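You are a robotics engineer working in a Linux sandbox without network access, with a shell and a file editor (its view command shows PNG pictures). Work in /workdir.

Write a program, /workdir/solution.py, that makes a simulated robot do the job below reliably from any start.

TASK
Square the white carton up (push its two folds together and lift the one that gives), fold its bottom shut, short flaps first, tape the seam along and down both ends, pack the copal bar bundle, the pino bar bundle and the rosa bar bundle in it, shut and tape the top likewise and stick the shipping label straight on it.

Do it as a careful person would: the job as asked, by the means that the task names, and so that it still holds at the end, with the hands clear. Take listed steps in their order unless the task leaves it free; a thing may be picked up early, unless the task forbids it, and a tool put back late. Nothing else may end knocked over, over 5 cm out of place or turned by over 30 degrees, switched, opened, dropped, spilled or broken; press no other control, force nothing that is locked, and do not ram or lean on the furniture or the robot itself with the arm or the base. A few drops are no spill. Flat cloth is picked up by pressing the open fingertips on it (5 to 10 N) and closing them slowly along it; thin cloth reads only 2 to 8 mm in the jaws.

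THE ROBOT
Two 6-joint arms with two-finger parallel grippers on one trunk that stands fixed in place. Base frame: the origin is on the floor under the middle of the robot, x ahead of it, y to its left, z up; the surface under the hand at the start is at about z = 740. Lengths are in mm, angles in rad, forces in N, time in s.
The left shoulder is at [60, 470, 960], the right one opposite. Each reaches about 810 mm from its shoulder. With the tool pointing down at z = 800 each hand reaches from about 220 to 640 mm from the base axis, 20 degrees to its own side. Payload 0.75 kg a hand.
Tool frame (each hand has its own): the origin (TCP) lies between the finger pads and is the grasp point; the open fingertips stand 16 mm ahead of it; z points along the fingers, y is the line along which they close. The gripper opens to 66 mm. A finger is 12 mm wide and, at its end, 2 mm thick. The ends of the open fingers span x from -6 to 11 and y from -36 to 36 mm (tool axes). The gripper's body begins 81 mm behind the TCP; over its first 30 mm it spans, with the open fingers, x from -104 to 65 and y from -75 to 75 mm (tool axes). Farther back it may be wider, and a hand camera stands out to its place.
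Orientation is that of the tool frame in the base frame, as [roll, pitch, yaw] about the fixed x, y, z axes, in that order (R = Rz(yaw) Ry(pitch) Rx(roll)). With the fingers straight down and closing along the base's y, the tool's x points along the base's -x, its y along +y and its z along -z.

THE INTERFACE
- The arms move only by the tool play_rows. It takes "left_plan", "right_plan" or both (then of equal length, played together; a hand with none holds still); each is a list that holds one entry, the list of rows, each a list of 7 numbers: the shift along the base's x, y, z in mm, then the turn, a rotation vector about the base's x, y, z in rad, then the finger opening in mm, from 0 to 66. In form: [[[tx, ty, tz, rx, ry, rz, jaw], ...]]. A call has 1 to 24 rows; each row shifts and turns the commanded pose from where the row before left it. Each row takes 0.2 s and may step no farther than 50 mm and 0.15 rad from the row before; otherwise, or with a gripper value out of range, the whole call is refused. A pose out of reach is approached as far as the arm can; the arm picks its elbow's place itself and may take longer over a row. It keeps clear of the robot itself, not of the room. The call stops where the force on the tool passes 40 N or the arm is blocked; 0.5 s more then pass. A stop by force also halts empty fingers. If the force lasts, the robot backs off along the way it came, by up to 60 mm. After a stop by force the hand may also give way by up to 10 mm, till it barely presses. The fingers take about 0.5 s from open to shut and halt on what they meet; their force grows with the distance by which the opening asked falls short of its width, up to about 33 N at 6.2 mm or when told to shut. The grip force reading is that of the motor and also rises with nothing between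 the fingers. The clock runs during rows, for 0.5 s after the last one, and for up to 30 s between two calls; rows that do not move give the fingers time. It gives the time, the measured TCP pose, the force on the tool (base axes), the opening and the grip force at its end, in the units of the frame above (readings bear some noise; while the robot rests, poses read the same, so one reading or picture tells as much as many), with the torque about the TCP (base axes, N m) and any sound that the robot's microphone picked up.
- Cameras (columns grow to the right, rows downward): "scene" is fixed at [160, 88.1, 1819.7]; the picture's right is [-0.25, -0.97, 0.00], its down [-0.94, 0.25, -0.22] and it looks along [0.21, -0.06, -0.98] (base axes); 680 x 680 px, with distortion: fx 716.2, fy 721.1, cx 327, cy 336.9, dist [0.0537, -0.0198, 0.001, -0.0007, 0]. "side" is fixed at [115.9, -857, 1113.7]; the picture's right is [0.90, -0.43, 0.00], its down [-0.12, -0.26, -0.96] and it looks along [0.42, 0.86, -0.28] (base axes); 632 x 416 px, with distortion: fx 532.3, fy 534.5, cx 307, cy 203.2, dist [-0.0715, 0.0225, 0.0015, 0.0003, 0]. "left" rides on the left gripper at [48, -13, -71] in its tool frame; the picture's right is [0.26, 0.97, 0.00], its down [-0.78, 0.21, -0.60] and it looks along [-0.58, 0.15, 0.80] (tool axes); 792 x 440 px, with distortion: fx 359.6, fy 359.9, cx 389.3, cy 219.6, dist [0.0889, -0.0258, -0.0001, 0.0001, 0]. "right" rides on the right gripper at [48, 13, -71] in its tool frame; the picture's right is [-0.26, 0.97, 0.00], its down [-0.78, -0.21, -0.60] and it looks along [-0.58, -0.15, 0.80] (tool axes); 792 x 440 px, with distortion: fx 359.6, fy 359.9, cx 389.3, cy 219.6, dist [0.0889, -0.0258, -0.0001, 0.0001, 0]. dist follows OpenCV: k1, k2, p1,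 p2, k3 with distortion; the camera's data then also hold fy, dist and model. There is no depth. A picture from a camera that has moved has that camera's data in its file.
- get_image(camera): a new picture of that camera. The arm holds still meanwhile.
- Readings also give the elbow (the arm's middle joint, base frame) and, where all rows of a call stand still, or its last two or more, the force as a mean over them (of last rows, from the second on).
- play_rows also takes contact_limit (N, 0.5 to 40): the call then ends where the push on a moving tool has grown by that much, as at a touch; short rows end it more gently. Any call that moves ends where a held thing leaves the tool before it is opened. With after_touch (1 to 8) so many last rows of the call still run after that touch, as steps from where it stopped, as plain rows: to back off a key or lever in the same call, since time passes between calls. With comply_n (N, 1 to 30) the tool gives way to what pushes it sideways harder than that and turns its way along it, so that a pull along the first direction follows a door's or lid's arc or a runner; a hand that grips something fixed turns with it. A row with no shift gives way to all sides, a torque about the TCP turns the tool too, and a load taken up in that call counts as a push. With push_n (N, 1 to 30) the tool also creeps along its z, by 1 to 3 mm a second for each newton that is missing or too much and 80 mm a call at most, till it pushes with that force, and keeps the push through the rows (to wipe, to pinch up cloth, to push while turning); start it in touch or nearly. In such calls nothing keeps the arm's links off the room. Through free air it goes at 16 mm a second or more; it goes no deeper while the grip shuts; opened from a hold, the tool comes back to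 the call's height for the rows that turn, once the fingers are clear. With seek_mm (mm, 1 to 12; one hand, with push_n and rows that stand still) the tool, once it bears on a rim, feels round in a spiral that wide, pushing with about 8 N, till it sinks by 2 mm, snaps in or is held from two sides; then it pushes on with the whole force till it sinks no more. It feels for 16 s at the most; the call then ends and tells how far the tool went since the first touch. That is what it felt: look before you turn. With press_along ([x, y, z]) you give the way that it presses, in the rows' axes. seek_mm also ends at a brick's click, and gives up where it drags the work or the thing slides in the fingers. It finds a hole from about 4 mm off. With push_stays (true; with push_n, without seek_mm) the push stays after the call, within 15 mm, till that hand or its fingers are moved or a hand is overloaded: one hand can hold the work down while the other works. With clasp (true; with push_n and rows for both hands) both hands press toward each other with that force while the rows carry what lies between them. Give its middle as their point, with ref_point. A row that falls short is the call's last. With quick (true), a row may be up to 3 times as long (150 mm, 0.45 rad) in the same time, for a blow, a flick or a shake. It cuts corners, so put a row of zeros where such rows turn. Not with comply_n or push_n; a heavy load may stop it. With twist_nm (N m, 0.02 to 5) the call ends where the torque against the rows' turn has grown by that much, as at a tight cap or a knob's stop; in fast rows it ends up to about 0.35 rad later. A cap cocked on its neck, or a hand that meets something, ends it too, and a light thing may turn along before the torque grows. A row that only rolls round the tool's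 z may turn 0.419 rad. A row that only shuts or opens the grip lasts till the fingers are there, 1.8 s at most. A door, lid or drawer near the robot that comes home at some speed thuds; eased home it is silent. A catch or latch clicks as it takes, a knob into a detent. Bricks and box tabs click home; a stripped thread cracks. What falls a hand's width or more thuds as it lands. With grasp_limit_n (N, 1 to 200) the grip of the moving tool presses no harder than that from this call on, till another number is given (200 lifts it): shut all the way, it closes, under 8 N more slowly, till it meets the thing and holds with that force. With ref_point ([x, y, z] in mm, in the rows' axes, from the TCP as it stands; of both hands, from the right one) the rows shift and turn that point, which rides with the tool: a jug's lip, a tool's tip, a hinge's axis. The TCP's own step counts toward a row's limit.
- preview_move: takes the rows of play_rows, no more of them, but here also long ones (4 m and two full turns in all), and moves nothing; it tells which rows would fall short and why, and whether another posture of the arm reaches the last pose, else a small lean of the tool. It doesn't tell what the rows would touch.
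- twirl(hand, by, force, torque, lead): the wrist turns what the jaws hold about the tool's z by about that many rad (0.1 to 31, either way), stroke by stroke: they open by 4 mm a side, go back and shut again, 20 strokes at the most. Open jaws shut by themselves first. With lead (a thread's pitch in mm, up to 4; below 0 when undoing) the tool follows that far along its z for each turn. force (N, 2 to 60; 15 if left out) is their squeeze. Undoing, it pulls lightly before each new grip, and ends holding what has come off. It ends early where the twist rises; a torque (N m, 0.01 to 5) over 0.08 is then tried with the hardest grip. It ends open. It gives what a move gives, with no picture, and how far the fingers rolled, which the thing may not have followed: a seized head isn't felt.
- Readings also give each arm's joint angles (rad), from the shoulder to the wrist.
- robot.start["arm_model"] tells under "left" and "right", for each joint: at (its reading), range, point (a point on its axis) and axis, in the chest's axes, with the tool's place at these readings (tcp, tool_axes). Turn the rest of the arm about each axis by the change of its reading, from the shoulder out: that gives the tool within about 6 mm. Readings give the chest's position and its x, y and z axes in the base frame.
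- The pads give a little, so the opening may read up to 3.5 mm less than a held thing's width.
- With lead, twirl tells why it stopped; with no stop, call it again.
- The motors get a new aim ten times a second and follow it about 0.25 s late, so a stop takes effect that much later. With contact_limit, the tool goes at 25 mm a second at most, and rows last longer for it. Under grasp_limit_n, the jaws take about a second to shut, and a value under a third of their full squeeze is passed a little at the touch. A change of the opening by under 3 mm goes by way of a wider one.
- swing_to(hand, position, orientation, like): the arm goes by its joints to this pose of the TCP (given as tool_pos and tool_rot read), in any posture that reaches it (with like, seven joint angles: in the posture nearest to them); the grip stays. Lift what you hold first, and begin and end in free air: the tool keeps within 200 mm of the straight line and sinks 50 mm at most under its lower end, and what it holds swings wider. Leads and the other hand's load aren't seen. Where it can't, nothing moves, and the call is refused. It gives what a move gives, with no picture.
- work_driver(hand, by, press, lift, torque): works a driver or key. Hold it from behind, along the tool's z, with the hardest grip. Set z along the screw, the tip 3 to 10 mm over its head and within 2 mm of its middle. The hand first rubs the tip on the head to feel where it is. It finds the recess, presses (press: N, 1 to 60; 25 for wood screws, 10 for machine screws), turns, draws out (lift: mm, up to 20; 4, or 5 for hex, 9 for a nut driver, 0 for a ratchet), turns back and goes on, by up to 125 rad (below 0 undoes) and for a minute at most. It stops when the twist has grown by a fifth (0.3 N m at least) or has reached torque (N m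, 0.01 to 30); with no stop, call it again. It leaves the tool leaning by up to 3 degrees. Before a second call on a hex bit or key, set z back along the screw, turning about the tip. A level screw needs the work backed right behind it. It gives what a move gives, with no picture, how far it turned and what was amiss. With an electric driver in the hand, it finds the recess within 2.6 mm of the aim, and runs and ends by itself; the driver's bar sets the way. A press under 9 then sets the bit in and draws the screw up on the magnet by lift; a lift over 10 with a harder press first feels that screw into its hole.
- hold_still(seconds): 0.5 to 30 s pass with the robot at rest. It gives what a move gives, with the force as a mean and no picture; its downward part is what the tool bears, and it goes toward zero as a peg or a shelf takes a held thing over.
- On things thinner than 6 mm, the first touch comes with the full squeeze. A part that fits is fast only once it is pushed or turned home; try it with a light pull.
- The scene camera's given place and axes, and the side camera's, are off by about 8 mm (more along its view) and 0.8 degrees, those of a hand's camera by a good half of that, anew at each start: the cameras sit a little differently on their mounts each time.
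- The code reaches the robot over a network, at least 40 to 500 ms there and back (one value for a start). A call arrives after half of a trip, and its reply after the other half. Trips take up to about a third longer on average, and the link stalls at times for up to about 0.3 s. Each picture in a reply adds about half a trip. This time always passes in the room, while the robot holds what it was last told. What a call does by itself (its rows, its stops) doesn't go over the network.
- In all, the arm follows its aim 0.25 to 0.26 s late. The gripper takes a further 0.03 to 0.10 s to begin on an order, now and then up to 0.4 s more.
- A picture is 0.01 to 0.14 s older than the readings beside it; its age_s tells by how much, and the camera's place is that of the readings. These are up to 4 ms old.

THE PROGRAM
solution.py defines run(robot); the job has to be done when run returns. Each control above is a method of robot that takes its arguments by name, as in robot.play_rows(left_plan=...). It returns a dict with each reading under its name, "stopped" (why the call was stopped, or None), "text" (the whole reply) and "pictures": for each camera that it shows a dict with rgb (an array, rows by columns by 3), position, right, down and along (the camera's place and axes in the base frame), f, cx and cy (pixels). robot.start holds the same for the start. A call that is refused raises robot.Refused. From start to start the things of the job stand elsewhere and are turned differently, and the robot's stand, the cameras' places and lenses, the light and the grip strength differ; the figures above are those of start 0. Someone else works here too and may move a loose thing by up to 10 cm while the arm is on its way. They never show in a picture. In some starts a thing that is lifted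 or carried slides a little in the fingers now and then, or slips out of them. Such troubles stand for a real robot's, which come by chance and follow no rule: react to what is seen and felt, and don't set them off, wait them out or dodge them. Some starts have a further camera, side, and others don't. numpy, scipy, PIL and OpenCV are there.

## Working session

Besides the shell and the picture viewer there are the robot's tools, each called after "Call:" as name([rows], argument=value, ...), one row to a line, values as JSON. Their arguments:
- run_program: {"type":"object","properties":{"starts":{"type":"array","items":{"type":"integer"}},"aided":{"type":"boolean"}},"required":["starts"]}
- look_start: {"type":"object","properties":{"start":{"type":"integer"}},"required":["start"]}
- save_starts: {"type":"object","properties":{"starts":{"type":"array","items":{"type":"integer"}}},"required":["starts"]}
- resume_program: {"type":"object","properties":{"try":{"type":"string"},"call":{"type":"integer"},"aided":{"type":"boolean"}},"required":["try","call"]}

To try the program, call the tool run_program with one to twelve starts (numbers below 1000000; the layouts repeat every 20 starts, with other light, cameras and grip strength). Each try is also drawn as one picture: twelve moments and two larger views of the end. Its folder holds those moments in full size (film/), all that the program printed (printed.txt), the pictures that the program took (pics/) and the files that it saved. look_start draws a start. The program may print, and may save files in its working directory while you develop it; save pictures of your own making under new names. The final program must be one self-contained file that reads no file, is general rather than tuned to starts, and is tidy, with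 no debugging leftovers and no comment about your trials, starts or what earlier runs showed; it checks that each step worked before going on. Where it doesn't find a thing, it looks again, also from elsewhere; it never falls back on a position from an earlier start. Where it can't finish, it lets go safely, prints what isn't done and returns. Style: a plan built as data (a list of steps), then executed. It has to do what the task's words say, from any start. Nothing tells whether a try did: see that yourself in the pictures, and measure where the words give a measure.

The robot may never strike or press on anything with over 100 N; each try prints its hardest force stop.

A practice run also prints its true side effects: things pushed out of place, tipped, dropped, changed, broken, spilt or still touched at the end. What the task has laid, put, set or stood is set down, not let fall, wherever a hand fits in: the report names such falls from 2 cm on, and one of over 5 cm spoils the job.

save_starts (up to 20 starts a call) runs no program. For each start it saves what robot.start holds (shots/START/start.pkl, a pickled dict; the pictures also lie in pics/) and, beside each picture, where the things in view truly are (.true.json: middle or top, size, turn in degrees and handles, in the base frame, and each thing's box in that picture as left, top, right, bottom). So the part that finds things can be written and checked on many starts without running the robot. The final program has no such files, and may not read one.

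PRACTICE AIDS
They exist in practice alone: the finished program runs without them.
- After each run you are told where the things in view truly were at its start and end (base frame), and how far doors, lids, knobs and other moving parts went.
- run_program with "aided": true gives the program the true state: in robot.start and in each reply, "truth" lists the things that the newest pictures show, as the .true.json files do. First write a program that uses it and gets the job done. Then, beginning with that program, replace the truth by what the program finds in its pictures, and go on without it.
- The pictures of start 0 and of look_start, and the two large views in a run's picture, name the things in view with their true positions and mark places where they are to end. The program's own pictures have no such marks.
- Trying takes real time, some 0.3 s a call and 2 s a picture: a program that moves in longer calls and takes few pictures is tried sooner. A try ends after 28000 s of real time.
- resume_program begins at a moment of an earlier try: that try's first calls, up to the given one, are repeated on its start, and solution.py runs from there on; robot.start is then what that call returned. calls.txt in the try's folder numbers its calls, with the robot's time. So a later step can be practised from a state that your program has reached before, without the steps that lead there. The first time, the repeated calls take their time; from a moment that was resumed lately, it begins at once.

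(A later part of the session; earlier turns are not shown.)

Call:
run_program(starts=[48,49,50,51,53,54,56,58,59,60], aided=true)

```text
start 48: the program ran to its end; ended at 1105 s after 619 calls; force stops 0; side effects: none; picture: runs/068_start48/film.png
truly, at the start (base frame, mm): white carton middle [410.0, -164.0, 742.0], turned -118.0 degrees; copal bar bundle middle [386.0, 20.0, 753.0], turned -86.0 degrees; white carton inside top [373.0, -145.0, 808.0], turned -118.0 degrees; pino bar bundle middle [423.0, 98.0, 753.0], turned -93.0 degrees; rosa bar bundle middle [419.0, 229.0, 753.0], turned 135.0 degrees; shipping label middle [614.0, 134.0, 815.0], turned -105.0 degrees; white carton left bottom flap middle [360.0, -93.0, 748.0], turned to 0.0 degrees (shut 90.0, open 0.0); white carton front bottom flap middle [338.0, -126.0, 742.0], turned to 0.0 degrees (shut 90.0, open 0.0); white carton back bottom flap middle [278.0, -241.0, 750.0], turned to 0.0 degrees (shut 90.0, open 0.0); white carton left wall middle [429.0, -129.0, 748.0], turned to 2.0 degrees (shut 90.0, open 0.0); white carton right bottom flap middle [263.0, -279.0, 744.0], turned to -0.0 degrees (shut 90.0, open 0.0); white carton back wall middle [350.0, -279.0, 750.0], turned to 178.0 degrees (shut 90.0, open 0.0); label feeder middle [651.0, 125.0, 777.0], turned -105.0 degrees; white carton right wall middle [331.0, -315.0, 744.0], turned to 2.0 degrees (shut 90.0, open 0.0); white carton left top flap middle [497.0, -165.0, 748.0], turned to 0.0 degrees (shut 90.0, open 0.0); white carton front top flap middle [482.0, -202.0, 742.0], turned to 0.0 degrees (shut 90.0, open 0.0)
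truly, at the end (base frame, mm): white carton middle [309.0, -206.0, 790.0], turned 139.0 degrees; pino bar bundle middle [381.0, -116.0, 760.0], turned -131.0 degrees; shipping label middle [614.0, 134.0, 815.0], turned -105.0 degrees; white carton right top flap middle [297.0, -106.0, 834.0], turned to 91.0 degrees (shut 90.0, open 0.0); white carton front top flap middle [331.0, -181.0, 838.0], turned to 90.3 degrees (shut 90.0, open 0.0); white carton back top flap middle [373.0, -128.0, 838.0], turned to 90.3 degrees (shut 90.0, open 0.0); white carton right wall middle [272.0, -84.0, 790.0], turned to 88.5 degrees (shut 90.0, open 0.0); white carton left top flap middle [407.0, -204.0, 834.0], turned to 90.0 degrees (shut 90.0, open 0.0); white carton back wall middle [395.0, -103.0, 790.0], turned to 91.5 degrees (shut 90.0, open 0.0); white carton left wall middle [433.0, -225.0, 790.0], turned to 88.5 degrees (shut 90.0, open 0.0); white carton front bottom flap middle [331.0, -181.0, 742.0], turned to 90.0 degrees (shut 90.0, open 0.0)
truly, parts that move: white carton left bottom flap turns from 90 (shut) to 0 (open) degrees: 0 at the start, -1.4 to 146.5 on the way, 89.7 at the end; white carton front bottom flap turns from 90 (shut) to 0 (open) degrees: 0 at the start, 0 to 90.4 on the way, 90 at the end; white carton back bottom flap turns from 90 (shut) to 0 (open) degrees: 0 at the start, -0.5 to 90.4 on the way, 90 at the end; white carton left wall turns from 90 (shut) to 0 (open) degrees: 2 at the start, 2 to 135 on the way, 88.5 at the end; white carton right bottom flap turns from 90 (shut) to 0 (open) degrees: -0 at the start, -1.2 to 152 on the way, 89.7 at the end; white carton back wall turns from 90 (shut) to 0 (open) degrees: 178 at the start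, 45 to 178 on the way, 91.5 at the end; white carton right wall turns from 90 (shut) to 0 (open) degrees: 2 at the start, 2 to 135 on the way, 88.5 at the end; white carton left top flap turns from 90 (shut) to 0 (open) degrees: 0 at the start, 0 to 147.3 on the way, 90 at the end

start 49: the program ran to its end; ended at 1030 s after 517 calls; force stops 0; side effects: none; picture: runs/068_start49/film.png
truly, at the start (base frame, mm): white carton middle [371.0, -207.0, 742.0], turned -60.0 degrees; copal bar bundle middle [370.0, -26.0, 753.0], turned -81.0 degrees; white carton inside top [335.0, -229.0, 808.0], turned -60.0 degrees; pino bar bundle middle [296.0, 41.0, 753.0], turned -91.0 degrees; rosa bar bundle middle [332.0, 183.0, 753.0], turned 60.0 degrees; shipping label middle [537.0, 45.0, 815.0], turned -89.0 degrees; white carton back wall middle [437.0, -319.0, 750.0], turned to 178.0 degrees (shut 90.0, open 0.0); white carton left wall middle [351.0, -173.0, 748.0], turned to 2.0 degrees (shut 90.0, open 0.0); white carton back bottom flap middle [367.0, -361.0, 750.0], turned to 0.0 degrees (shut 90.0, open 0.0); white carton front bottom flap middle [301.0, -249.0, 742.0], turned to 0.0 degrees (shut 90.0, open 0.0); white carton left bottom flap middle [284.0, -212.0, 748.0], turned to 0.0 degrees (shut 90.0, open 0.0); white carton back top flap middle [507.0, -278.0, 750.0], turned to 0.0 degrees (shut 90.0, open 0.0); white carton front top flap middle [441.0, -166.0, 742.0], turned to 0.0 degrees (shut 90.0, open 0.0); white carton right wall middle [457.0, -354.0, 744.0], turned to 2.0 degrees (shut 90.0, open 0.0); white carton left top flap middle [417.0, -134.0, 748.0], turned to 0.0 degrees (shut 90.0, open 0.0); white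 carton right bottom flap middle [391.0, -393.0, 744.0], turned to -0.0 degrees (shut 90.0, open 0.0)
truly, at the end (base frame, mm): white carton middle [309.0, -189.0, 790.0], turned 131.0 degrees; shipping label middle [337.0, -158.0, 840.0], turned -139.0 degrees; red tape gun middle [387.0, -582.0, 769.0], turned 28.0 degrees; clear sliding lid middle [315.0, 618.0, 749.0], turned -90.0 degrees; canela bar bundle middle [485.0, 613.0, 757.0], turned 0.0 degrees; white carton left top flap middle [404.0, -199.0, 834.0], turned to 90.0 degrees (shut 90.0, open 0.0); white carton left wall middle [427.0, -224.0, 790.0], turned to 87.2 degrees (shut 90.0, open 0.0); white carton front top flap middle [334.0, -167.0, 838.0], turned to 90.3 degrees (shut 90.0, open 0.0); white carton back top flap middle [381.0, -118.0, 838.0], turned to 90.2 degrees (shut 90.0, open 0.0)
truly, parts that move: white carton back wall turns from 90 (shut) to 0 (open) degrees: 178 at the start, 45 to 178 on the way, 92.8 at the end; white carton left wall turns from 90 (shut) to 0 (open) degrees: 2 at the start, 2 to 135 on the way, 87.2 at the end; white carton back bottom flap turns from 90 (shut) to 0 (open) degrees: 0 at the start, -0.4 to 90.4 on the way, 90 at the end; white carton front bottom flap turns from 90 (shut) to 0 (open) degrees: 0 at the start, -1.1 to 90.4 on the way, 90 at the end; white carton left bottom flap turns from 90 (shut) to 0 (open) degrees: 0 at the start, -1.2 to 146.6 on the way, 89.6 at the end; white carton back top flap turns from 90 (shut) to 0 (open) degrees: 0 at the start, -77.7 to 90.4 on the way, 90.2 at the end; white carton front top flap turns from 90 (shut) to 0 (open) degrees: 0 at the start, -73.5 to 90.4 on the way, 90.3 at the end; white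 carton right wall turns from 90 (shut) to 0 (open) degrees: 2 at the start, 2 to 135 on the way, 87.2 at the end

start 50: the program ran to its end; ended at 732 s after 269 calls; force stops 0; side effects: none; picture: runs/068_start50/film.png
truly, at the start (base frame, mm): white carton middle [293.0, -84.0, 742.0], turned -73.0 degrees; copal bar bundle middle [321.0, 84.0, 753.0], turned -96.0 degrees; white carton inside top [253.0, -96.0, 808.0], turned -73.0 degrees; pino bar bundle middle [318.0, 175.0, 753.0], turned -91.0 degrees; rosa bar bundle middle [381.0, 285.0, 753.0], turned -94.0 degrees; shipping label middle [500.0, 154.0, 815.0], turned -76.0 degrees; white carton front top flap middle [371.0, -60.0, 742.0], turned to 0.0 degrees (shut 90.0, open 0.0); white carton left top flap middle [355.0, -23.0, 748.0], turned to 0.0 degrees (shut 90.0, open 0.0); white carton left wall middle [281.0, -45.0, 748.0], turned to 2.0 degrees (shut 90.0, open 0.0); white carton back wall middle [330.0, -208.0, 750.0], turned to 178.0 degrees (shut 90.0, open 0.0); white carton back top flap middle [408.0, -184.0, 750.0], turned to 0.0 degrees (shut 90.0, open 0.0); white carton front bottom flap middle [215.0, -107.0, 742.0], turned to 0.0 degrees (shut 90.0, open 0.0); white carton left bottom flap middle [207.0, -68.0, 748.0], turned to 0.0 degrees (shut 90.0, open 0.0); white carton right top flap middle [416.0, -224.0, 744.0], turned to -0.0 degrees (shut 90.0, open 0.0); white carton back bottom flap middle [253.0, -231.0, 750.0], turned to 0.0 degrees (shut 90.0, open 0.0); leaflet middle [614.0, -179.0, 873.0], turned -89.0 degrees
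truly, at the end (base frame, mm): white carton middle [384.0, -119.0, 854.0], turned 137.0 degrees; copal bar bundle middle [403.0, 349.0, 753.0], turned -91.0 degrees; white carton inside top [339.0, -168.0, 896.0], turned 137.0 degrees; pino bar bundle middle [318.0, 175.0, 753.0], turned -91.0 degrees; rosa bar bundle middle [381.0, 285.0, 753.0], turned -94.0 degrees; shipping label middle [500.0, 154.0, 815.0], turned -76.0 degrees; white carton back bottom flap middle [306.0, -193.0, 922.0], turned to 53.0 degrees (shut 90.0, open 0.0); white carton right bottom flap middle [281.0, -116.0, 897.0], turned to 92.0 degrees (shut 90.0, open 0.0); white carton front bottom flap middle [366.0, -139.0, 922.0], turned to 52.9 degrees (shut 90.0, open 0.0); white carton right wall middle [258.0, -93.0, 854.0], turned to 87.0 degrees (shut 90.0, open 0.0); white carton back wall middle [288.0, -212.0, 854.0], turned to 93.0 degrees (shut 90.0, open 0.0); white carton left bottom flap middle [391.0, -215.0, 899.0], turned to 88.6 degrees (shut 90.0, open 0.0); white carton left wall middle [414.0, -239.0, 854.0], turned to 87.0 degrees (shut 90.0, open 0.0); white carton right top flap middle [259.0, -93.0, 777.0], turned to 0.1 degrees (shut 90.0, open 0.0); white carton back top flap middle [289.0, -212.0, 773.0], turned to 1.0 degrees (shut 90.0, open 0.0); white carton front top flap middle [384.0, -119.0, 773.0], turned to 0.4 degrees (shut 90.0, open 0.0)
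truly, parts that move: white carton front top flap turns from 90 (shut) to 0 (open) degrees: 0 at the start, 0 to 1.2 on the way, 0.4 at the end; white carton left top flap turns from 90 (shut) to 0 (open) degrees: 0 at the start, 0 to 0 on the way, 0 at the end; white carton left wall turns from 90 (shut) to 0 (open) degrees: 2 at the start, 2 to 135 on the way, 87 at the end; white carton back wall turns from 90 (shut) to 0 (open) degrees: 178 at the start, 45 to 178 on the way, 93 at the end; white carton back top flap turns from 90 (shut) to 0 (open) degrees: 0 at the start, -0.3 to 1 on the way, 1 at the end; white carton front bottom flap turns from 90 (shut) to 0 (open) degrees: 0 at the start, 0 to 90.4 on the way, 52.9 at the end; white carton left bottom flap turns from 90 (shut) to 0 (open) degrees: 0 at the start, 0 to 146.8 on the way, 88.6 at the end; white carton right top flap turns from 90 (shut) to 0 (open) degrees: -0 at the start, -0 to 0.1 on the way, 0.1 at the end

start 51: the program ran to its end; ended at 1088 s after 547 calls; force stops 0; side effects: none; picture: runs/068_start51/film.png
truly, at the start (base frame, mm): white carton middle [455.0, -188.0, 742.0], turned -84.0 degrees; copal bar bundle middle [458.0, 188.0, 753.0], turned 104.0 degrees; white carton inside top [413.0, -192.0, 808.0], turned -84.0 degrees; pino bar bundle middle [346.0, -4.0, 753.0], turned -91.0 degrees; rosa bar bundle middle [353.0, 75.0, 753.0], turned -87.0 degrees; shipping label middle [514.0, 32.0, 815.0], turned -95.0 degrees; white carton front bottom flap middle [374.0, -196.0, 742.0], turned to 0.0 degrees (shut 90.0, open 0.0); white carton left bottom flap middle [373.0, -156.0, 748.0], turned to 0.0 degrees (shut 90.0, open 0.0);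 white carton back bottom flap middle [388.0, -326.0, 750.0], turned to 0.0 degrees (shut 90.0, open 0.0); white carton left wall middle [450.0, -148.0, 748.0], turned to 2.0 degrees (shut 90.0, open 0.0); white carton back wall middle [469.0, -317.0, 750.0], turned to 178.0 degrees (shut 90.0, open 0.0); white carton right bottom flap middle [396.0, -365.0, 744.0], turned to -0.0 degrees (shut 90.0, open 0.0); white carton left top flap middle [527.0, -140.0, 748.0], turned to 0.0 degrees (shut 90.0, open 0.0); white carton front top flap middle [536.0, -179.0, 742.0], turned to 0.0 degrees (shut 90.0, open 0.0); white carton back top flap middle [549.0, -308.0, 750.0], turned to 0.0 degrees (shut 90.0, open 0.0); red tape gun middle [421.0, -509.0, 769.0], turned 6.0 degrees
truly, at the end (base frame, mm): white carton middle [335.0, -223.0, 790.0], turned 145.0 degrees; pino bar bundle middle [392.0, -124.0, 760.0], turned -125.0 degrees; rosa bar bundle middle [367.0, -165.0, 760.0], turned -126.0 degrees; shipping label middle [514.0, 32.0, 815.0], turned -95.0 degrees; white carton right top flap middle [310.0, -123.0, 833.0], turned to 91.7 degrees (shut 90.0, open 0.0); white carton front top flap middle [353.0, -196.0, 838.0], turned to 90.3 degrees (shut 90.0, open 0.0); white carton back top flap middle [387.0, -137.0, 838.0], turned to 90.3 degrees (shut 90.0, open 0.0); white carton right wall middle [282.0, -106.0, 790.0], turned to 87.1 degrees (shut 90.0, open 0.0); white carton left top flap middle [430.0, -210.0, 834.0], turned to 89.9 degrees (shut 90.0, open 0.0); white carton back wall middle [406.0, -110.0, 790.0], turned to 92.9 degrees (shut 90.0, open 0.0); white carton front bottom flap middle [353.0, -196.0, 742.0], turned to 90.0 degrees (shut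 90.0, open 0.0); white carton left wall middle [458.0, -227.0, 790.0], turned to 87.1 degrees (shut 90.0, open 0.0); label feeder middle [552.0, 28.0, 777.0], turned -95.0 degrees; red tape gun middle [418.0, -514.0, 769.0], turned 4.0 degrees
truly, parts that move: white carton front bottom flap turns from 90 (shut) to 0 (open) degrees: 0 at the start, -0.8 to 90.4 on the way, 90 at the end; white carton left bottom flap turns from 90 (shut) to 0 (open) degrees: 0 at the start, -0.4 to 146.9 on the way, 89.6 at the end; white carton back bottom flap turns from 90 (shut) to 0 (open) degrees: 0 at the start, -0.9 to 90.4 on the way, 90 at the end; white carton left wall turns from 90 (shut) to 0 (open) degrees: 2 at the start, 2 to 135 on the way, 87.1 at the end; white carton back wall turns from 90 (shut) to 0 (open) degrees: 178 at the start, 45 to 178 on the way, 92.9 at the end; white carton right bottom flap turns from 90 (shut) to 0 (open) degrees: -0 at the start, -1.2 to 153 on the way, 89.7 at the end; white carton left top flap turns from 90 (shut) to 0 (open) degrees: 0 at the start, 0 to 147.1 on the way, 89.9 at the end; white carton front top flap turns from 90 (shut) to 0 (open) degrees: 0 at the start, -81.3 to 90.4 on the way, 90.3 at the end

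start 53: the program ran to its end; ended at 711 s after 355 calls; force stops 0; side effects: none; picture: runs/068_start53/film.png
truly, at the start (base frame, mm): white carton middle [449.0, -223.0, 742.0], turned -85.0 degrees; copal bar bundle middle [340.0, -18.0, 753.0], turned -82.0 degrees; white carton inside top [407.0, -227.0, 808.0], turned -85.0 degrees; pino bar bundle middle [363.0, 47.0, 753.0], turned -90.0 degrees; rosa bar bundle middle [366.0, 208.0, 753.0], turned -165.0 degrees; shipping label middle [510.0, 9.0, 815.0], turned -88.0 degrees; white carton back bottom flap middle [380.0, -360.0, 750.0], turned to 0.0 degrees (shut 90.0, open 0.0); white carton back wall middle [461.0, -353.0, 750.0], turned to 178.0 degrees (shut 90.0, open 0.0); white carton front bottom flap middle [368.0, -231.0, 742.0], turned to 0.0 degrees (shut 90.0, open 0.0); white carton left bottom flap middle [368.0, -191.0, 748.0], turned to 0.0 degrees (shut 90.0, open 0.0); white carton right bottom flap middle [388.0, -400.0, 744.0], turned to -0.0 degrees (shut 90.0, open 0.0); white carton left wall middle [445.0, -183.0, 748.0], turned to 2.0 degrees (shut 90.0, open 0.0); white carton back top flap middle [542.0, -345.0, 750.0], turned to 0.0 degrees (shut 90.0, open 0.0); white carton front top flap middle [530.0, -216.0, 742.0], turned to 0.0 degrees (shut 90.0, open 0.0); white carton left top flap middle [522.0, -176.0, 748.0], turned to 0.0 degrees (shut 90.0, open 0.0); leaflet middle [734.0, -241.0, 873.0], turned -90.0 degrees
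truly, at the end (base frame, mm): white carton middle [394.0, -91.0, 854.0], turned 142.0 degrees; copal bar bundle middle [280.0, 217.0, 753.0], turned -180.0 degrees; white carton inside top [353.0, -143.0, 896.0], turned 142.0 degrees; pino bar bundle middle [518.0, 141.0, 753.0], turned -90.0 degrees; rosa bar bundle middle [366.0, 208.0, 753.0], turned -165.0 degrees; shipping label middle [510.0, 9.0, 815.0], turned -88.0 degrees; white carton back bottom flap middle [332.0, -178.0, 922.0], turned to 53.2 degrees (shut 90.0, open 0.0); white carton right bottom flap middle [297.0, -99.0, 897.0], turned to 91.8 degrees (shut 90.0, open 0.0); white carton front bottom flap middle [378.0, -112.0, 922.0], turned to 53.2 degrees (shut 90.0, open 0.0); white carton right wall middle [270.0, -79.0, 854.0], turned to 91.9 degrees (shut 90.0, open 0.0); white carton back wall middle [315.0, -199.0, 854.0], turned to 88.1 degrees (shut 90.0, open 0.0); white carton left bottom flap middle [412.0, -191.0, 899.0], turned to 88.2 degrees (shut 90.0, open 0.0); white carton left wall middle [439.0, -211.0, 854.0], turned to 91.9 degrees (shut 90.0, open 0.0); white carton right top flap middle [271.0, -79.0, 777.0], turned to -0.0 degrees (shut 90.0, open 0.0); white carton back top flap middle [315.0, -199.0, 773.0], turned to 0.1 degrees (shut 90.0, open 0.0); white carton front top flap middle [394.0, -92.0, 773.0], turned to 1.6 degrees (shut 90.0, open 0.0)
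truly, parts that move: white carton back bottom flap turns from 90 (shut) to 0 (open) degrees: 0 at the start, -1.7 to 90.5 on the way, 53.2 at the end; white carton back wall turns from 90 (shut) to 0 (open) degrees: 178 at the start, 45 to 178 on the way, 88.1 at the end; white carton front bottom flap turns from 90 (shut) to 0 (open) degrees: 0 at the start, 0 to 90.5 on the way, 53.2 at the end; white carton left bottom flap turns from 90 (shut) to 0 (open) degrees: 0 at the start, -0.4 to 146.4 on the way, 88.2 at the end; white carton right bottom flap turns from 90 (shut) to 0 (open) degrees: -0 at the start, -1.4 to 152.4 on the way, 91.8 at the end; white carton left wall turns from 90 (shut) to 0 (open) degrees: 2 at the start, 2 to 135 on the way, 91.9 at the end; white carton back top flap turns from 90 (shut) to 0 (open) degrees: 0 at the start, -0.8 to 0.8 on the way, 0.1 at the end; white carton front top flap turns from 90 (shut) to 0 (open) degrees: 0 at the start, -0.2 to 7.2 on the way, 1.6 at the end

start 54: the program ran to its end; ended at 1059 s after 540 calls; force stops 0; side effects: none; picture: runs/068_start54/film.png
truly, at the start (base frame, mm): white carton middle [423.0, -187.0, 742.0], turned -127.0 degrees; copal bar bundle middle [304.0, -9.0, 753.0], turned -86.0 degrees; white carton inside top [389.0, -162.0, 808.0], turned -127.0 degrees; pino bar bundle middle [387.0, 62.0, 753.0], turned -93.0 degrees; rosa bar bundle middle [384.0, 184.0, 753.0], turned 39.0 degrees; shipping label middle [532.0, 54.0, 815.0], turned -94.0 degrees; white carton front bottom flap middle [357.0, -139.0, 742.0], turned to 0.0 degrees (shut 90.0, open 0.0); white carton left bottom flap middle [384.0, -109.0, 748.0], turned to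 0.0 degrees (shut 90.0, open 0.0); white carton back bottom flap middle [280.0, -243.0, 750.0], turned to 0.0 degrees (shut 90.0, open 0.0); white carton left wall middle [447.0, -155.0, 748.0], turned to 2.0 degrees (shut 90.0, open 0.0); white carton back wall middle [345.0, -292.0, 750.0], turned to 178.0 degrees (shut 90.0, open 0.0); white carton right bottom flap middle [259.0, -278.0, 744.0], turned to -0.0 degrees (shut 90.0, open 0.0); white carton right wall middle [321.0, -324.0, 744.0], turned to 2.0 degrees (shut 90.0, open 0.0); white carton left top flap middle [509.0, -201.0, 748.0], turned to 0.0 degrees (shut 90.0, open 0.0); white carton front top flap middle [488.0, -236.0, 742.0], turned to 0.0 degrees (shut 90.0, open 0.0); white carton back top flap middle [411.0, -340.0, 750.0], turned to 0.0 degrees (shut 90.0, open 0.0)
truly, at the end (base frame, mm): white carton middle [306.0, -187.0, 790.0], turned 133.0 degrees; pino bar bundle middle [387.0, -106.0, 760.0], turned -137.0 degrees; shipping label middle [327.0, -157.0, 840.0], turned -136.0 degrees; red tape gun middle [394.0, -508.0, 769.0], turned 16.0 degrees; clear sliding lid middle [315.0, 618.0, 749.0], turned -90.0 degrees; canela bar bundle middle [485.0, 613.0, 757.0], turned 0.0 degrees; white carton left top flap middle [402.0, -194.0, 834.0], turned to 89.9 degrees (shut 90.0, open 0.0); white carton front top flap middle [330.0, -164.0, 838.0], turned to 90.3 degrees (shut 90.0, open 0.0); white carton left wall middle [426.0, -217.0, 790.0], turned to 87.3 degrees (shut 90.0, open 0.0); white carton back top flap middle [375.0, -114.0, 838.0], turned to 90.3 degrees (shut 90.0, open 0.0)
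truly, parts that move: white carton front bottom flap turns from 90 (shut) to 0 (open) degrees: 0 at the start, -1.3 to 90.4 on the way, 90 at the end; white carton left bottom flap turns from 90 (shut) to 0 (open) degrees: 0 at the start, -1 to 146.8 on the way, 89.7 at the end; white carton back bottom flap turns from 90 (shut) to 0 (open) degrees: 0 at the start, -0.4 to 90.4 on the way, 90 at the end; white carton left wall turns from 90 (shut) to 0 (open) degrees: 2 at the start, 2 to 135 on the way, 87.3 at the end; white carton back wall turns from 90 (shut) to 0 (open) degrees: 178 at the start, 45 to 178 on the way, 92.7 at the end; white carton right bottom flap turns from 90 (shut) to 0 (open) degrees: -0 at the start, -1.4 to 152 on the way, 89.7 at the end; white carton right wall turns from 90 (shut) to 0 (open) degrees: 2 at the start, 2 to 135 on the way, 87.3 at the end; white carton left top flap turns from 90 (shut) to 0 (open) degrees: 0 at the start, 0 to 146.9 on the way, 89.9 at the end

start 56: the program ran to its end; ended at 980 s after 491 calls; force stops 0; side effects: none; picture: runs/068_start56/film.png
truly, at the start (base frame, mm): white carton middle [384.0, -191.0, 742.0], turned -100.0 degrees; copal bar bundle middle [384.0, -14.0, 753.0], turned -85.0 degrees; white carton inside top [343.0, -183.0, 808.0], turned -100.0 degrees; pino bar bundle middle [347.0, 69.0, 753.0], turned -98.0 degrees; rosa bar bundle middle [360.0, 159.0, 753.0], turned -73.0 degrees; shipping label middle [544.0, 97.0, 815.0], turned -106.0 degrees; white carton back wall middle [360.0, -318.0, 750.0], turned to 178.0 degrees (shut 90.0, open 0.0); white carton left wall middle [391.0, -151.0, 748.0], turned to 2.0 degrees (shut 90.0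, open 0.0); white carton front bottom flap middle [304.0, -176.0, 742.0], turned to 0.0 degrees (shut 90.0, open 0.0); white carton back bottom flap middle [280.0, -304.0, 750.0], turned to 0.0 degrees (shut 90.0, open 0.0); white carton left bottom flap middle [315.0, -137.0, 748.0], turned to 0.0 degrees (shut 90.0, open 0.0); white carton front top flap middle [464.0, -205.0, 742.0], turned to 0.0 degrees (shut 90.0, open 0.0); white carton back top flap middle [440.0, -333.0, 750.0], turned to 0.0 degrees (shut 90.0, open 0.0); white carton left top flap middle [467.0, -165.0, 748.0], turned to 0.0 degrees (shut 90.0, open 0.0); white carton right wall middle [353.0, -358.0, 744.0], turned to 2.0 degrees (shut 90.0, open 0.0); white carton right bottom flap middle [277.0, -344.0, 744.0], turned to -0.0 degrees (shut 90.0, open 0.0)
truly, at the end (base frame, mm): white carton middle [305.0, -176.0, 790.0], turned 132.0 degrees; copal bar bundle middle [315.0, -157.0, 760.0], turned -138.0 degrees; pino bar bundle middle [385.0, -95.0, 760.0], turned -137.0 degrees; rosa bar bundle middle [351.0, -128.0, 760.0], turned -138.0 degrees; shipping label middle [544.0, 97.0, 815.0], turned -106.0 degrees; white carton front top flap middle [324.0, -158.0, 858.0], turned to 52.9 degrees (shut 90.0, open 0.0); white carton right top flap middle [304.0, -75.0, 833.0], turned to 91.6 degrees (shut 90.0, open 0.0); white carton back top flap middle [383.0, -102.0, 858.0], turned to 52.3 degrees (shut 90.0, open 0.0); white carton right wall middle [282.0, -51.0, 790.0], turned to 88.9 degrees (shut 90.0, open 0.0); white carton left top flap middle [402.0, -185.0, 835.0], turned to 89.0 degrees (shut 90.0, open 0.0); white carton back wall middle [402.0, -85.0, 790.0], turned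 to 91.1 degrees (shut 90.0, open 0.0); white carton left wall middle [425.0, -209.0, 790.0], turned to 88.9 degrees (shut 90.0, open 0.0); white carton front bottom flap middle [329.0, -154.0, 742.0], turned to 90.0 degrees (shut 90.0, open 0.0); white carton left bottom flap middle [402.0, -185.0, 745.0], turned to 89.6 degrees (shut 90.0, open 0.0); white carton back bottom flap middle [378.0, -107.0, 742.0], turned to 90.0 degrees (shut 90.0, open 0.0); label feeder middle [581.0, 86.0, 777.0], turned -106.0 degrees
truly, parts that move: white carton back wall turns from 90 (shut) to 0 (open) degrees: 178 at the start, 45 to 178 on the way, 91.1 at the end; white carton left wall turns from 90 (shut) to 0 (open) degrees: 2 at the start, 2 to 135 on the way, 88.9 at the end; white carton front bottom flap turns from 90 (shut) to 0 (open) degrees: 0 at the start, 0 to 90.4 on the way, 90 at the end; white carton back bottom flap turns from 90 (shut) to 0 (open) degrees: 0 at the start, -0.2 to 90.5 on the way, 90 at the end; white carton left bottom flap turns from 90 (shut) to 0 (open) degrees: 0 at the start, 0 to 147.4 on the way, 89.6 at the end; white carton front top flap turns from 90 (shut) to 0 (open) degrees: 0 at the start, -63.2 to 90.4 on the way, 52.9 at the end; white carton back top flap turns from 90 (shut) to 0 (open) degrees: 0 at the start, -62.4 to 90.4 on the way, 52.3 at the end; white carton left top flap turns from 90 (shut) to 0 (open) degrees: 0 at the start, 0 to 147.5 on the way, 89 at the end

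start 58: the program ran to its end; ended at 1152 s after 514 calls; force stops 0; side effects: none; picture: runs/068_start58/film.png
truly, at the start (base frame, mm): white carton middle [342.0, -158.0, 742.0], turned -108.0 degrees; copal bar bundle middle [462.0, 18.0, 753.0], turned -92.0 degrees; white carton inside top [302.0, -145.0, 808.0], turned -108.0 degrees; pino bar bundle middle [336.0, 107.0, 753.0], turned -76.0 degrees; rosa bar bundle middle [352.0, 254.0, 753.0], turned 155.0 degrees; shipping label middle [513.0, 184.0, 815.0], turned -94.0 degrees; white carton left wall middle [354.0, -120.0, 748.0], turned to 2.0 degrees (shut 90.0, open 0.0); white carton left bottom flap middle [280.0, -96.0, 748.0], turned to 0.0 degrees (shut 90.0, open 0.0); white carton front bottom flap middle [264.0, -133.0, 742.0], turned to 0.0 degrees (shut 90.0, open 0.0); white carton left top flap middle [428.0, -144.0, 748.0], turned to 0.0 degrees (shut 90.0, open 0.0); white carton front top flap middle [419.0, -183.0, 742.0], turned to 0.0 degrees (shut 90.0, open 0.0); white carton back wall middle [302.0, -282.0, 750.0], turned to 178.0 degrees (shut 90.0, open 0.0); white carton back bottom flap middle [224.0, -257.0, 750.0], turned to 0.0 degrees (shut 90.0, open 0.0); white carton back top flap middle [379.0, -307.0, 750.0], turned to 0.0 degrees (shut 90.0, open 0.0); white carton right wall middle [289.0, -320.0, 744.0], turned to 2.0 degrees (shut 90.0, open 0.0); white carton right bottom flap middle [216.0, -296.0, 744.0], turned to -0.0 degrees (shut 90.0, open 0.0)
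truly, at the end (base frame, mm): white carton middle [302.0, -208.0, 790.0], turned 127.0 degrees; shipping label middle [328.0, -182.0, 840.0], turned -143.0 degrees; red tape gun middle [418.0, -518.0, 769.0], turned 8.0 degrees; clear sliding lid middle [365.0, 668.0, 749.0], turned -90.0 degrees; white carton left top flap middle [398.0, -225.0, 834.0], turned to 90.0 degrees (shut 90.0, open 0.0); white carton left wall middle [419.0, -251.0, 790.0], turned to 88.2 degrees (shut 90.0, open 0.0); white carton front top flap middle [329.0, -188.0, 838.0], turned to 90.3 degrees (shut 90.0, open 0.0); canela bar bundle middle [535.0, 663.0, 757.0], turned 0.0 degrees; white carton back top flap middle [380.0, -144.0, 838.0], turned to 90.1 degrees (shut 90.0, open 0.0)
truly, parts that move: white carton left wall turns from 90 (shut) to 0 (open) degrees: 2 at the start, 2 to 135 on the way, 88.2 at the end; white carton left bottom flap turns from 90 (shut) to 0 (open) degrees: 0 at the start, -0.2 to 146.8 on the way, 89.6 at the end; white carton front bottom flap turns from 90 (shut) to 0 (open) degrees: 0 at the start, 0 to 90.4 on the way, 90 at the end; white carton left top flap turns from 90 (shut) to 0 (open) degrees: 0 at the start, 0 to 146.9 on the way, 90 at the end; white carton front top flap turns from 90 (shut) to 0 (open) degrees: 0 at the start, -60.1 to 90.4 on the way, 90.3 at the end; white carton back wall turns from 90 (shut) to 0 (open) degrees: 178 at the start, 45 to 178 on the way, 91.8 at the end; white carton back bottom flap turns from 90 (shut) to 0 (open) degrees: 0 at the start, -1.1 to 90.4 on the way, 90 at the end; white carton back top flap turns from 90 (shut) to 0 (open) degrees: 0 at the start, -63.1 to 90.3 on the way, 90.1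 at the end

start 59: the program ran to its end; ended at 287 s after 152 calls; force stops 0; side effects: none; picture: runs/068_start59/film.png
truly, at the start (base frame, mm): white carton middle [356.0, -160.0, 742.0], turned -124.0 degrees; copal bar bundle middle [288.0, 9.0, 753.0], turned -80.0 degrees; white carton inside top [321.0, -137.0, 808.0], turned -124.0 degrees; pino bar bundle middle [332.0, 84.0, 753.0], turned -93.0 degrees; rosa bar bundle middle [302.0, 226.0, 753.0], turned 26.0 degrees; shipping label middle [489.0, 104.0, 815.0], turned -75.0 degrees; white carton left bottom flap middle [314.0, -84.0, 748.0], turned to 0.0 degrees (shut 90.0, open 0.0); white carton left wall middle [378.0, -126.0, 748.0], turned to 2.0 degrees (shut 90.0, open 0.0); white carton front bottom flap middle [288.0, -115.0, 742.0], turned to 0.0 degrees (shut 90.0, open 0.0); white carton back wall middle [284.0, -268.0, 750.0], turned to 178.0 degrees (shut 90.0, open 0.0); white carton back bottom flap middle [217.0, -223.0, 750.0], turned to 0.0 degrees (shut 90.0, open 0.0); white carton left top flap middle [443.0, -169.0, 748.0], turned to 0.0 degrees (shut 90.0, open 0.0); white carton front top flap middle [424.0, -205.0, 742.0], turned to 0.0 degrees (shut 90.0, open 0.0); white carton back top flap middle [352.0, -313.0, 750.0], turned to 0.0 degrees (shut 90.0, open 0.0); label feeder middle [526.0, 113.0, 777.0], turned -75.0 degrees; leaflet middle [635.0, -206.0, 873.0], turned -89.0 degrees
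truly, at the end (base frame, mm): white carton middle [396.0, -67.0, 742.0], turned -92.0 degrees; copal bar bundle middle [538.0, 238.0, 753.0], turned -88.0 degrees; white carton inside top [354.0, -66.0, 808.0], turned -92.0 degrees; pino bar bundle middle [399.0, 206.0, 753.0], turned 179.0 degrees; rosa bar bundle middle [302.0, 226.0, 753.0], turned 26.0 degrees; shipping label middle [489.0, 104.0, 815.0], turned -75.0 degrees; white carton back bottom flap middle [311.0, -177.0, 810.0], turned to 0.0 degrees (shut 90.0, open 0.0); white carton back wall middle [392.0, -180.0, 810.0], turned to 150.3 degrees (shut 90.0, open 0.0); white carton right bottom flap middle [313.0, -227.0, 774.0], turned to 0.0 degrees (shut 90.0, open 0.0); white carton right wall middle [390.0, -230.0, 774.0], turned to 29.7 degrees (shut 90.0, open 0.0); white carton left bottom flap middle [320.0, -15.0, 778.0], turned to 0.0 degrees (shut 90.0, open 0.0); white carton back top flap middle [473.0, -183.0, 810.0], turned to 0.0 degrees (shut 90.0, open 0.0); white carton left wall middle [397.0, -18.0, 778.0], turned to 29.7 degrees (shut 90.0, open 0.0); white carton right top flap middle [468.0, -232.0, 774.0], turned to -0.0 degrees (shut 90.0, open 0.0); white carton front bottom flap middle [314.0, -65.0, 742.0], turned to 0.2 degrees (shut 90.0, open 0.0); white carton left top flap middle [475.0, -21.0, 778.0], turned to 0.0 degrees (shut 90.0, open 0.0)
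truly, parts that move: white carton left bottom flap turns from 90 (shut) to 0 (open) degrees: 0 at the start, 0 to 0 on the way, 0 at the end; white carton left wall turns from 90 (shut) to 0 (open) degrees: 2 at the start, 2 to 75.6 on the way, 29.7 at the end; white carton front bottom flap turns from 90 (shut) to 0 (open) degrees: 0 at the start, 0 to 0.2 on the way, 0.2 at the end; white carton back wall turns from 90 (shut) to 0 (open) degrees: 178 at the start, 104.4 to 178 on the way, 150.3 at the end; white carton back bottom flap turns from 90 (shut) to 0 (open) degrees: 0 at the start, 0 to 0 on the way, 0 at the end; white carton left top flap turns from 90 (shut) to 0 (open) degrees: 0 at the start, 0 to 0 on the way, 0 at the end; white carton front top flap turns from 90 (shut) to 0 (open) degrees: 0 at the start, 0 to 0.3 on the way, 0.3 at the end; white carton back top flap turns from 90 (shut) to 0 (open) degrees: 0 at the start, 0 to 0 on the way, 0 at the end

start 60: the program ran to its end; ended at 911 s after 504 calls; force stops 0; side effects: none; picture: runs/068_start60/film.png
truly, at the start (base frame, mm): white carton middle [482.0, -105.0, 742.0], turned -108.0 degrees; copal bar bundle middle [363.0, 85.0, 753.0], turned -87.0 degrees; white carton inside top [442.0, -91.0, 808.0], turned -108.0 degrees; pino bar bundle middle [363.0, 147.0, 753.0], turned -90.0 degrees; rosa bar bundle middle [348.0, 311.0, 753.0], turned 173.0 degrees; shipping label middle [501.0, 130.0, 815.0], turned -88.0 degrees; white carton back bottom flap middle [364.0, -203.0, 750.0], turned to 0.0 degrees (shut 90.0, open 0.0); white carton front bottom flap middle [405.0, -79.0, 742.0], turned to 0.0 degrees (shut 90.0, open 0.0); white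 carton left bottom flap middle [421.0, -42.0, 748.0], turned to 0.0 degrees (shut 90.0, open 0.0); white carton right bottom flap middle [355.0, -242.0, 744.0], turned to -0.0 degrees (shut 90.0, open 0.0); white carton back wall middle [441.0, -228.0, 750.0], turned to 178.0 degrees (shut 90.0, open 0.0); white carton left wall middle [495.0, -67.0, 748.0], turned to 2.0 degrees (shut 90.0, open 0.0); white carton back top flap middle [519.0, -254.0, 750.0], turned to 0.0 degrees (shut 90.0, open 0.0); white carton front top flap middle [559.0, -130.0, 742.0], turned to 0.0 degrees (shut 90.0, open 0.0); label feeder middle [539.0, 131.0, 777.0], turned -88.0 degrees; white carton left top flap middle [568.0, -91.0, 748.0], turned to 0.0 degrees (shut 90.0, open 0.0)
truly, at the end (base frame, mm): white carton middle [302.0, -196.0, 790.0], turned 139.0 degrees; pino bar bundle middle [374.0, -107.0, 760.0], turned -131.0 degrees; shipping label middle [322.0, -164.0, 840.0], turned -132.0 degrees; red tape gun middle [420.0, -432.0, 769.0], turned 15.0 degrees; white carton left top flap middle [401.0, -194.0, 834.0], turned to 89.9 degrees (shut 90.0, open 0.0); white carton front top flap middle [324.0, -171.0, 838.0], turned to 90.3 degrees (shut 90.0, open 0.0); white carton left wall middle [426.0, -216.0, 790.0], turned to 89.7 degrees (shut 90.0, open 0.0); white carton back top flap middle [368.0, -120.0, 838.0], turned to 90.2 degrees (shut 90.0, open 0.0)
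truly, parts that move: white carton back bottom flap turns from 90 (shut) to 0 (open) degrees: 0 at the start, -0.3 to 90.4 on the way, 90 at the end; white carton front bottom flap turns from 90 (shut) to 0 (open) degrees: 0 at the start, 0 to 90.4 on the way, 90 at the end; white carton left bottom flap turns from 90 (shut) to 0 (open) degrees: 0 at the start, -0.7 to 146.8 on the way, 89.6 at the end; white carton right bottom flap turns from 90 (shut) to 0 (open) degrees: -0 at the start, -1.2 to 152.2 on the way, 89.7 at the end; white carton back wall turns from 90 (shut) to 0 (open) degrees: 178 at the start, 45 to 178 on the way, 90.3 at the end; white carton left wall turns from 90 (shut) to 0 (open) degrees: 2 at the start, 2 to 135 on the way, 89.7 at the end; white carton back top flap turns from 90 (shut) to 0 (open) degrees: 0 at the start, -74 to 90.4 on the way, 90.2 at the end; white carton front top flap turns from 90 (shut) to 0 (open) degrees: 0 at the start, -79.5 to 90.4 on the way, 90.3 at the end
```

```bash
cd /workdir/dev && ./f 068 210
```

```text
* 068_start48
=14 check_tape #239 408s
see carton #247 [362 -146 -43] k-89 z114 o90 f[89 90 90 90] s[8] moved[-2 1 0] err[0 -1 0 0 1 -1 -2 0 0]
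!!  check the tape on the bottom: the tape has gaps.
=16 turn_over #334 588s [348 -106 -60] k-90 z114 o88 f[90 92 90 90]
see carton #355 [350 -109 -92] k88 z53 o88 f[1 3 2 8] s[7,8,1] moved[2 -2 -1] err[1 0 -1 0 0 0 3 2 -13] BAD
=29 check_tape #536 937s [357 -147 -40] k90 z50 o88 f[90 91 90 90]
see carton #544 [357 -149 -41] k89 z51 o88 f[91 90 89 90] s[7,7] moved[-1 0 0] err[0 -2 1 0 -1 0 -1 -1 0]
!!  check the tape on the top: the tape has gaps.
=29 check_tape #602 1076s
see carton #610 [357 -149 -41] k89 z51 o88 f[91 90 89 90] s[7,7] moved[-1 0 0] err[0 -2 1 0 -1 1 -1 -1 0]
!!  check the tape on the top: the tape has gaps.
see carton #619 [358 -148 -41] k89 z50 o88 f[91 90 89 90] s[8] moved[1 1 0] err[1 -1 0 0 0 1 -1 -1 0]
!! Not done: check the tape on the top
END [357 -147 -41] k90 z50 o88 f[90 91 90 90] low [90 90 90 90] copal[-4 -48 8]/0/0 pino[-4 48 8]/0/0 rosa[-9 3 8]/-1/0 label[7 390 75]/26/0
* 068_start49
=23 bring #407 755s [349 -100 -69] k90 z50 o87 f[-46 0 -49 7]
see carton #413 [348 -102 -69] k90 z51 o87 f[-43 8 -50 21] s[6,6,6,6] moved[0 1 0] err[-1 -1 1 0 0 3 8 0 14] BAD
=31 stick_label #490 954s
see carton #514 [360 -149 -50] k90 z50 o88 f[91 90 90 90] s[8] moved[-1 0 -1] err[0 1 0 0 0 0 -1 0 0]
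!! The carton is packed,taped and labelled.
END [360 -150 -50] k90 z50 o87 f[90 91 90 90] low [90 90 90 90] copal[1 -46 8]/1/0 pino[-8 49 8]/1/0 rosa[1 0 8]/0/0 label[-2 -25 100]/0/0
* 068_start50
=12 tape_seam #171 419s [343 -133 -51] k-90 z114 o87 f[90 92 90 90]
!!  tape the bottom: there is no room to tape the seam.
see carton #187 [341 -131 -51] k-89 z114 o87 f[52 75 52 87] s[6,8,8] moved[-3 1 0] err[1 1 0 0 0 -2 -17 -2 -1] BAD
=8 bring #187 448s [340 -132 -51] k-90 z114 o88 f[53 92 53 89]
see carton #222 [335 -168 -43] k-90 z114 o87 f[52 92 51 88] s[7,7] moved[0 0 0] err[0 0 0 0 0 -1 0 -2 0]
!!  place the carton to shut its bottom: the carton does not stay where it is put.
=8 bring #231 598s [335 -169 -42] k-90 z114 o87 f[53 92 53 89]
see carton #260 [339 -166 -43] k-90 z114 o87 f[52 92 51 88] s[8] moved[0 0 0] err[0 0 0 0 0 -1 0 -2 0]
!!  place the carton to shut its bottom: the carton does not stay where it is put.
see carton #269 [339 -166 -43] k-90 z114 o87 f[52 92 51 88] s[8] moved[0 0 0] err[0 0 0 0 0 -1 0 -2 -1]
!! Not done: place the carton to shut its bottom
END [338 -167 -42] k-90 z114 o87 f[53 92 53 89] low [0 0 1 0] copal[-303 422 0]/42/0 pino[-246 237 0]/42/0 rosa[-275 360 0]/39/0 label[-99 346 75]/57/0
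* 068_start51
=27 tape_seam #437 806s [361 -151 -43] k90 z50 o87 f[90 92 90 90]
grip gun #445 meant[46 0 -17]/49.0/0.0 seen- true[49 -3 -25]/45.3/-3.8 s[3] w20.9 roller err[99 0 0] BAD
=29 check_tape #464 873s
see carton #472 [376 -172 -34] k90 z52 o87 f[49 90 49 87] s[7,8,8] moved[15 -22 9] err[0 2 2 0 0 -2 -2 -2 -2]
!!  check the tape on the top: the tape has gaps.
=29 check_tape #530 1056s
see carton #538 [375 -171 -35] k89 z52 o87 f[90 90 90 90] s[8] moved[0 0 0] err[0 1 2 0 0 -1 -2 0 0]
!!  check the tape on the top: the tape has gaps.
see carton #547 [375 -171 -35] k90 z51 o87 f[89 90 90 90] s[8] moved[0 0 0] err[0 2 1 0 0 -1 -2 0 0]
!! Not done: check the tape on the top
END [376 -172 -34] k90 z50 o87 f[90 92 90 90] low [90 90 90 90] copal[-6 -48 8]/1/0 pino[-6 47 8]/-0/0 rosa[-3 -1 8]/-1/0 label[5 245 75]/30/0
* 068_start53
=12 tape_seam #215 407s [357 -125 -45] k-90 z114 o90 f[90 92 90 90]
grip gun #223 meant[46 0 -17]/49.0/0.0 seen[47 -1 -26]/43.7/-0.2 true[48 -3 -19]/46.6/-0.6 s[4] w21.7 roller err[0 -4 16] BAD
=14 check_tape #247 485s
see carton #255 [400 -98 -65] k-90 z115 o93 f[52 91 51 86] s[1,1,7,9,9] moved[43 28 -20] err[-2 0 1 0 1 -2 -1 -2 -3]
!!  check the tape on the bottom: the tape has gaps.
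=8 bring #264 521s [402 -98 -65] k-90 z114 o92 f[53 92 53 88]
see carton #285 [353 -148 -36] k-90 z114 o86 f[51 92 51 79] s[8] moved[1 0 0] err[-1 -1 0 0 -1 -2 0 -2 -10] BAD
=12 tape_seam #307 602s
grip gun #315 meant[46 0 -17]/49.0/0.0 seen[45 0 -31]/40.8/-0.2 true[47 -4 -24]/42.7/-0.5 s[3] w19.4 roller err[0 -5 13] BAD
=14 check_tape #338 678s
see carton #346 [355 -143 -38] k-90 z114 o92 f[52 92 52 80] s[6,8,8] moved[2 4 -2] err[-1 -1 0 0 1 -2 0 -2 -8]
!!  check the tape on the bottom: the tape has gaps.
see carton #355 [355 -143 -38] k-90 z115 o92 f[52 92 52 81] s[8] moved[0 0 0] err[-1 0 1 0 0 -1 0 -2 -7]
!! Not done: check the tape on the bottom
END [356 -143 -38] k-90 z114 o92 f[53 92 53 88] low [2 0 0 0] copal[-282 239 0]/-52/0 pino[-48 326 0]/38/0 rosa[-209 285 0]/-37/0 label[27 217 75]/40/0
* 068_start54
=31 stick_label #515 996s
see carton #537 [352 -143 -48] k90 z50 o87 f[90 90 90 90] s[8] moved[-1 1 0] err[1 -1 0 0 0 0 -1 0 0]
!! The carton is packed,taped and labelled.
END [351 -142 -48] k90 z50 o87 f[90 91 90 90] low [90 90 90 90] copal[-10 -47 8]/-0/0 pino[0 48 8]/-0/0 rosa[1 -3 8]/1/0 label[-4 -31 100]/1/0
* 068_start56
=16 turn_over #267 529s [349 -110 -61] k-90 z114 o89 f[90 92 90 90]
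see carton #288 [352 -113 -91] k89 z52 o88 f[-2 0 2 8] s[7,1] moved[0 -2 0] err[1 1 -1 0 -1 -2 0 2 -12] BAD
=26 take_gun #431 850s [355 -131 -48] k90 z50 o89 f[90 92 90 90]
#441 play_rows | l [326 -105 845] F[-1 4 7] w54 | r [441 -561 958] F[0 0 1] w0
!!  take the tape gun for the top: a move was cut short (stopped in row 16 (right hand): the held thing left the tool; the commanded pose is now the measured one).
=26 take_gun #464 928s [356 -131 -48] k90 z50 o89 f[90 92 90 90]
#479 play_rows | l [326 -105 844] F[-1 4 7] w54 | r [382 -623 847] F[0 0 1] w0
!!  take the tape gun for the top: a move was cut short (stopped in row 8 (right hand): the held thing left the tool; the commanded pose is now the measured one).
see carton #491 [356 -131 -48] k90 z51 o89 f[52 92 50 88] s[7,8,8] moved[-1 -1 0] err[1 1 1 0 0 -1 0 -2 -1]
!! Not done: take the tape gun for the top
END [356 -132 -48] k90 z50 o89 f[53 92 52 89] low [90 90 90 90] copal[-6 -46 8]/-0/0 pino[-5 47 8]/1/0 rosa[-3 0 8]/-0/0 label[-41 294 75]/32/0
* 068_start58
=16 turn_over #257 560s [353 -109 -60] k-90 z114 o88 f[90 92 90 90]
see carton #278 [355 -115 -90] k89 z56 o88 f[-3 0 2 4] s[8] moved[0 -5 0] err[-1 2 0 1 0 -3 0 3 -13] BAD
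=22 pack #360 768s
see rosa #365 [352 253 64] s[8] moved[1 0 0] err[1 1 -1 -1]
!!  pack the rosa bundle: the rosa bundle is not in the hand.
=31 stick_label #489 1083s
see carton #511 [354 -168 -53] k89 z51 o88 f[91 90 90 90] s[8] moved[0 0 0] err[0 0 1 0 0 1 -2 0 0]
!! The carton is packed,taped and labelled.
END [354 -168 -53] k90 z50 o88 f[90 92 90 90] low [90 90 90 90] copal[-5 -48 8]/-0/0 pino[-6 48 8]/-0/0 rosa[-6 -1 8]/-0/0 label[-3 -31 100]/-0/0
* 068_start59
=6 square_up #104 190s [395 -132 -87]
see carton #134 [399 -58 -91] k0 z72 o29 f[0 0 0 0] s[1,3,3,3,8] moved[6 73 -3] err[-1 1 3 0 -1 0 0 0 0]
!!  square the carton: the carton is not square.
=6 square_up #143 268s
!!  square the carton: there is no room to square the carton.
see carton #152 [399 -59 -91] k0 z71 o30 f[0 0 0 0] s[9] moved[0 0 0] err[-1 0 2 0 0 0 0 0 0]
!! Not done: square the carton
END [400 -59 -91] k-0 z69 o30 f[0 0 0 0] low [0 0 0 0] copal[-310 132 0]/-86/0 pino[-273 -6 0]/1/0 rosa[-290 -103 0]/28/0 label[-174 88 75]/-73/0
* 068_start60
=6 square_up #77 125s [385 -60 -75]
see carton #83 [385 -59 -74] s[9] moved[0 0 0] err[0 1 3 0]
!!  square the carton: the finger slips over the fold.
=31 stick_label #479 851s
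see carton #501 [351 -144 -41] k89 z52 o90 f[91 90 91 90] s[7,7] moved[0 1 0] err[0 1 1 0 0 0 -2 0 0]
!! The carton is packed,taped and labelled.
END [351 -145 -41] k90 z50 o90 f[90 92 90 90] low [90 90 90 90] copal[-5 -48 8]/0/0 pino[-4 48 8]/0/0 rosa[-4 -1 8]/-1/0 label[-6 -30 100]/-1/0
```

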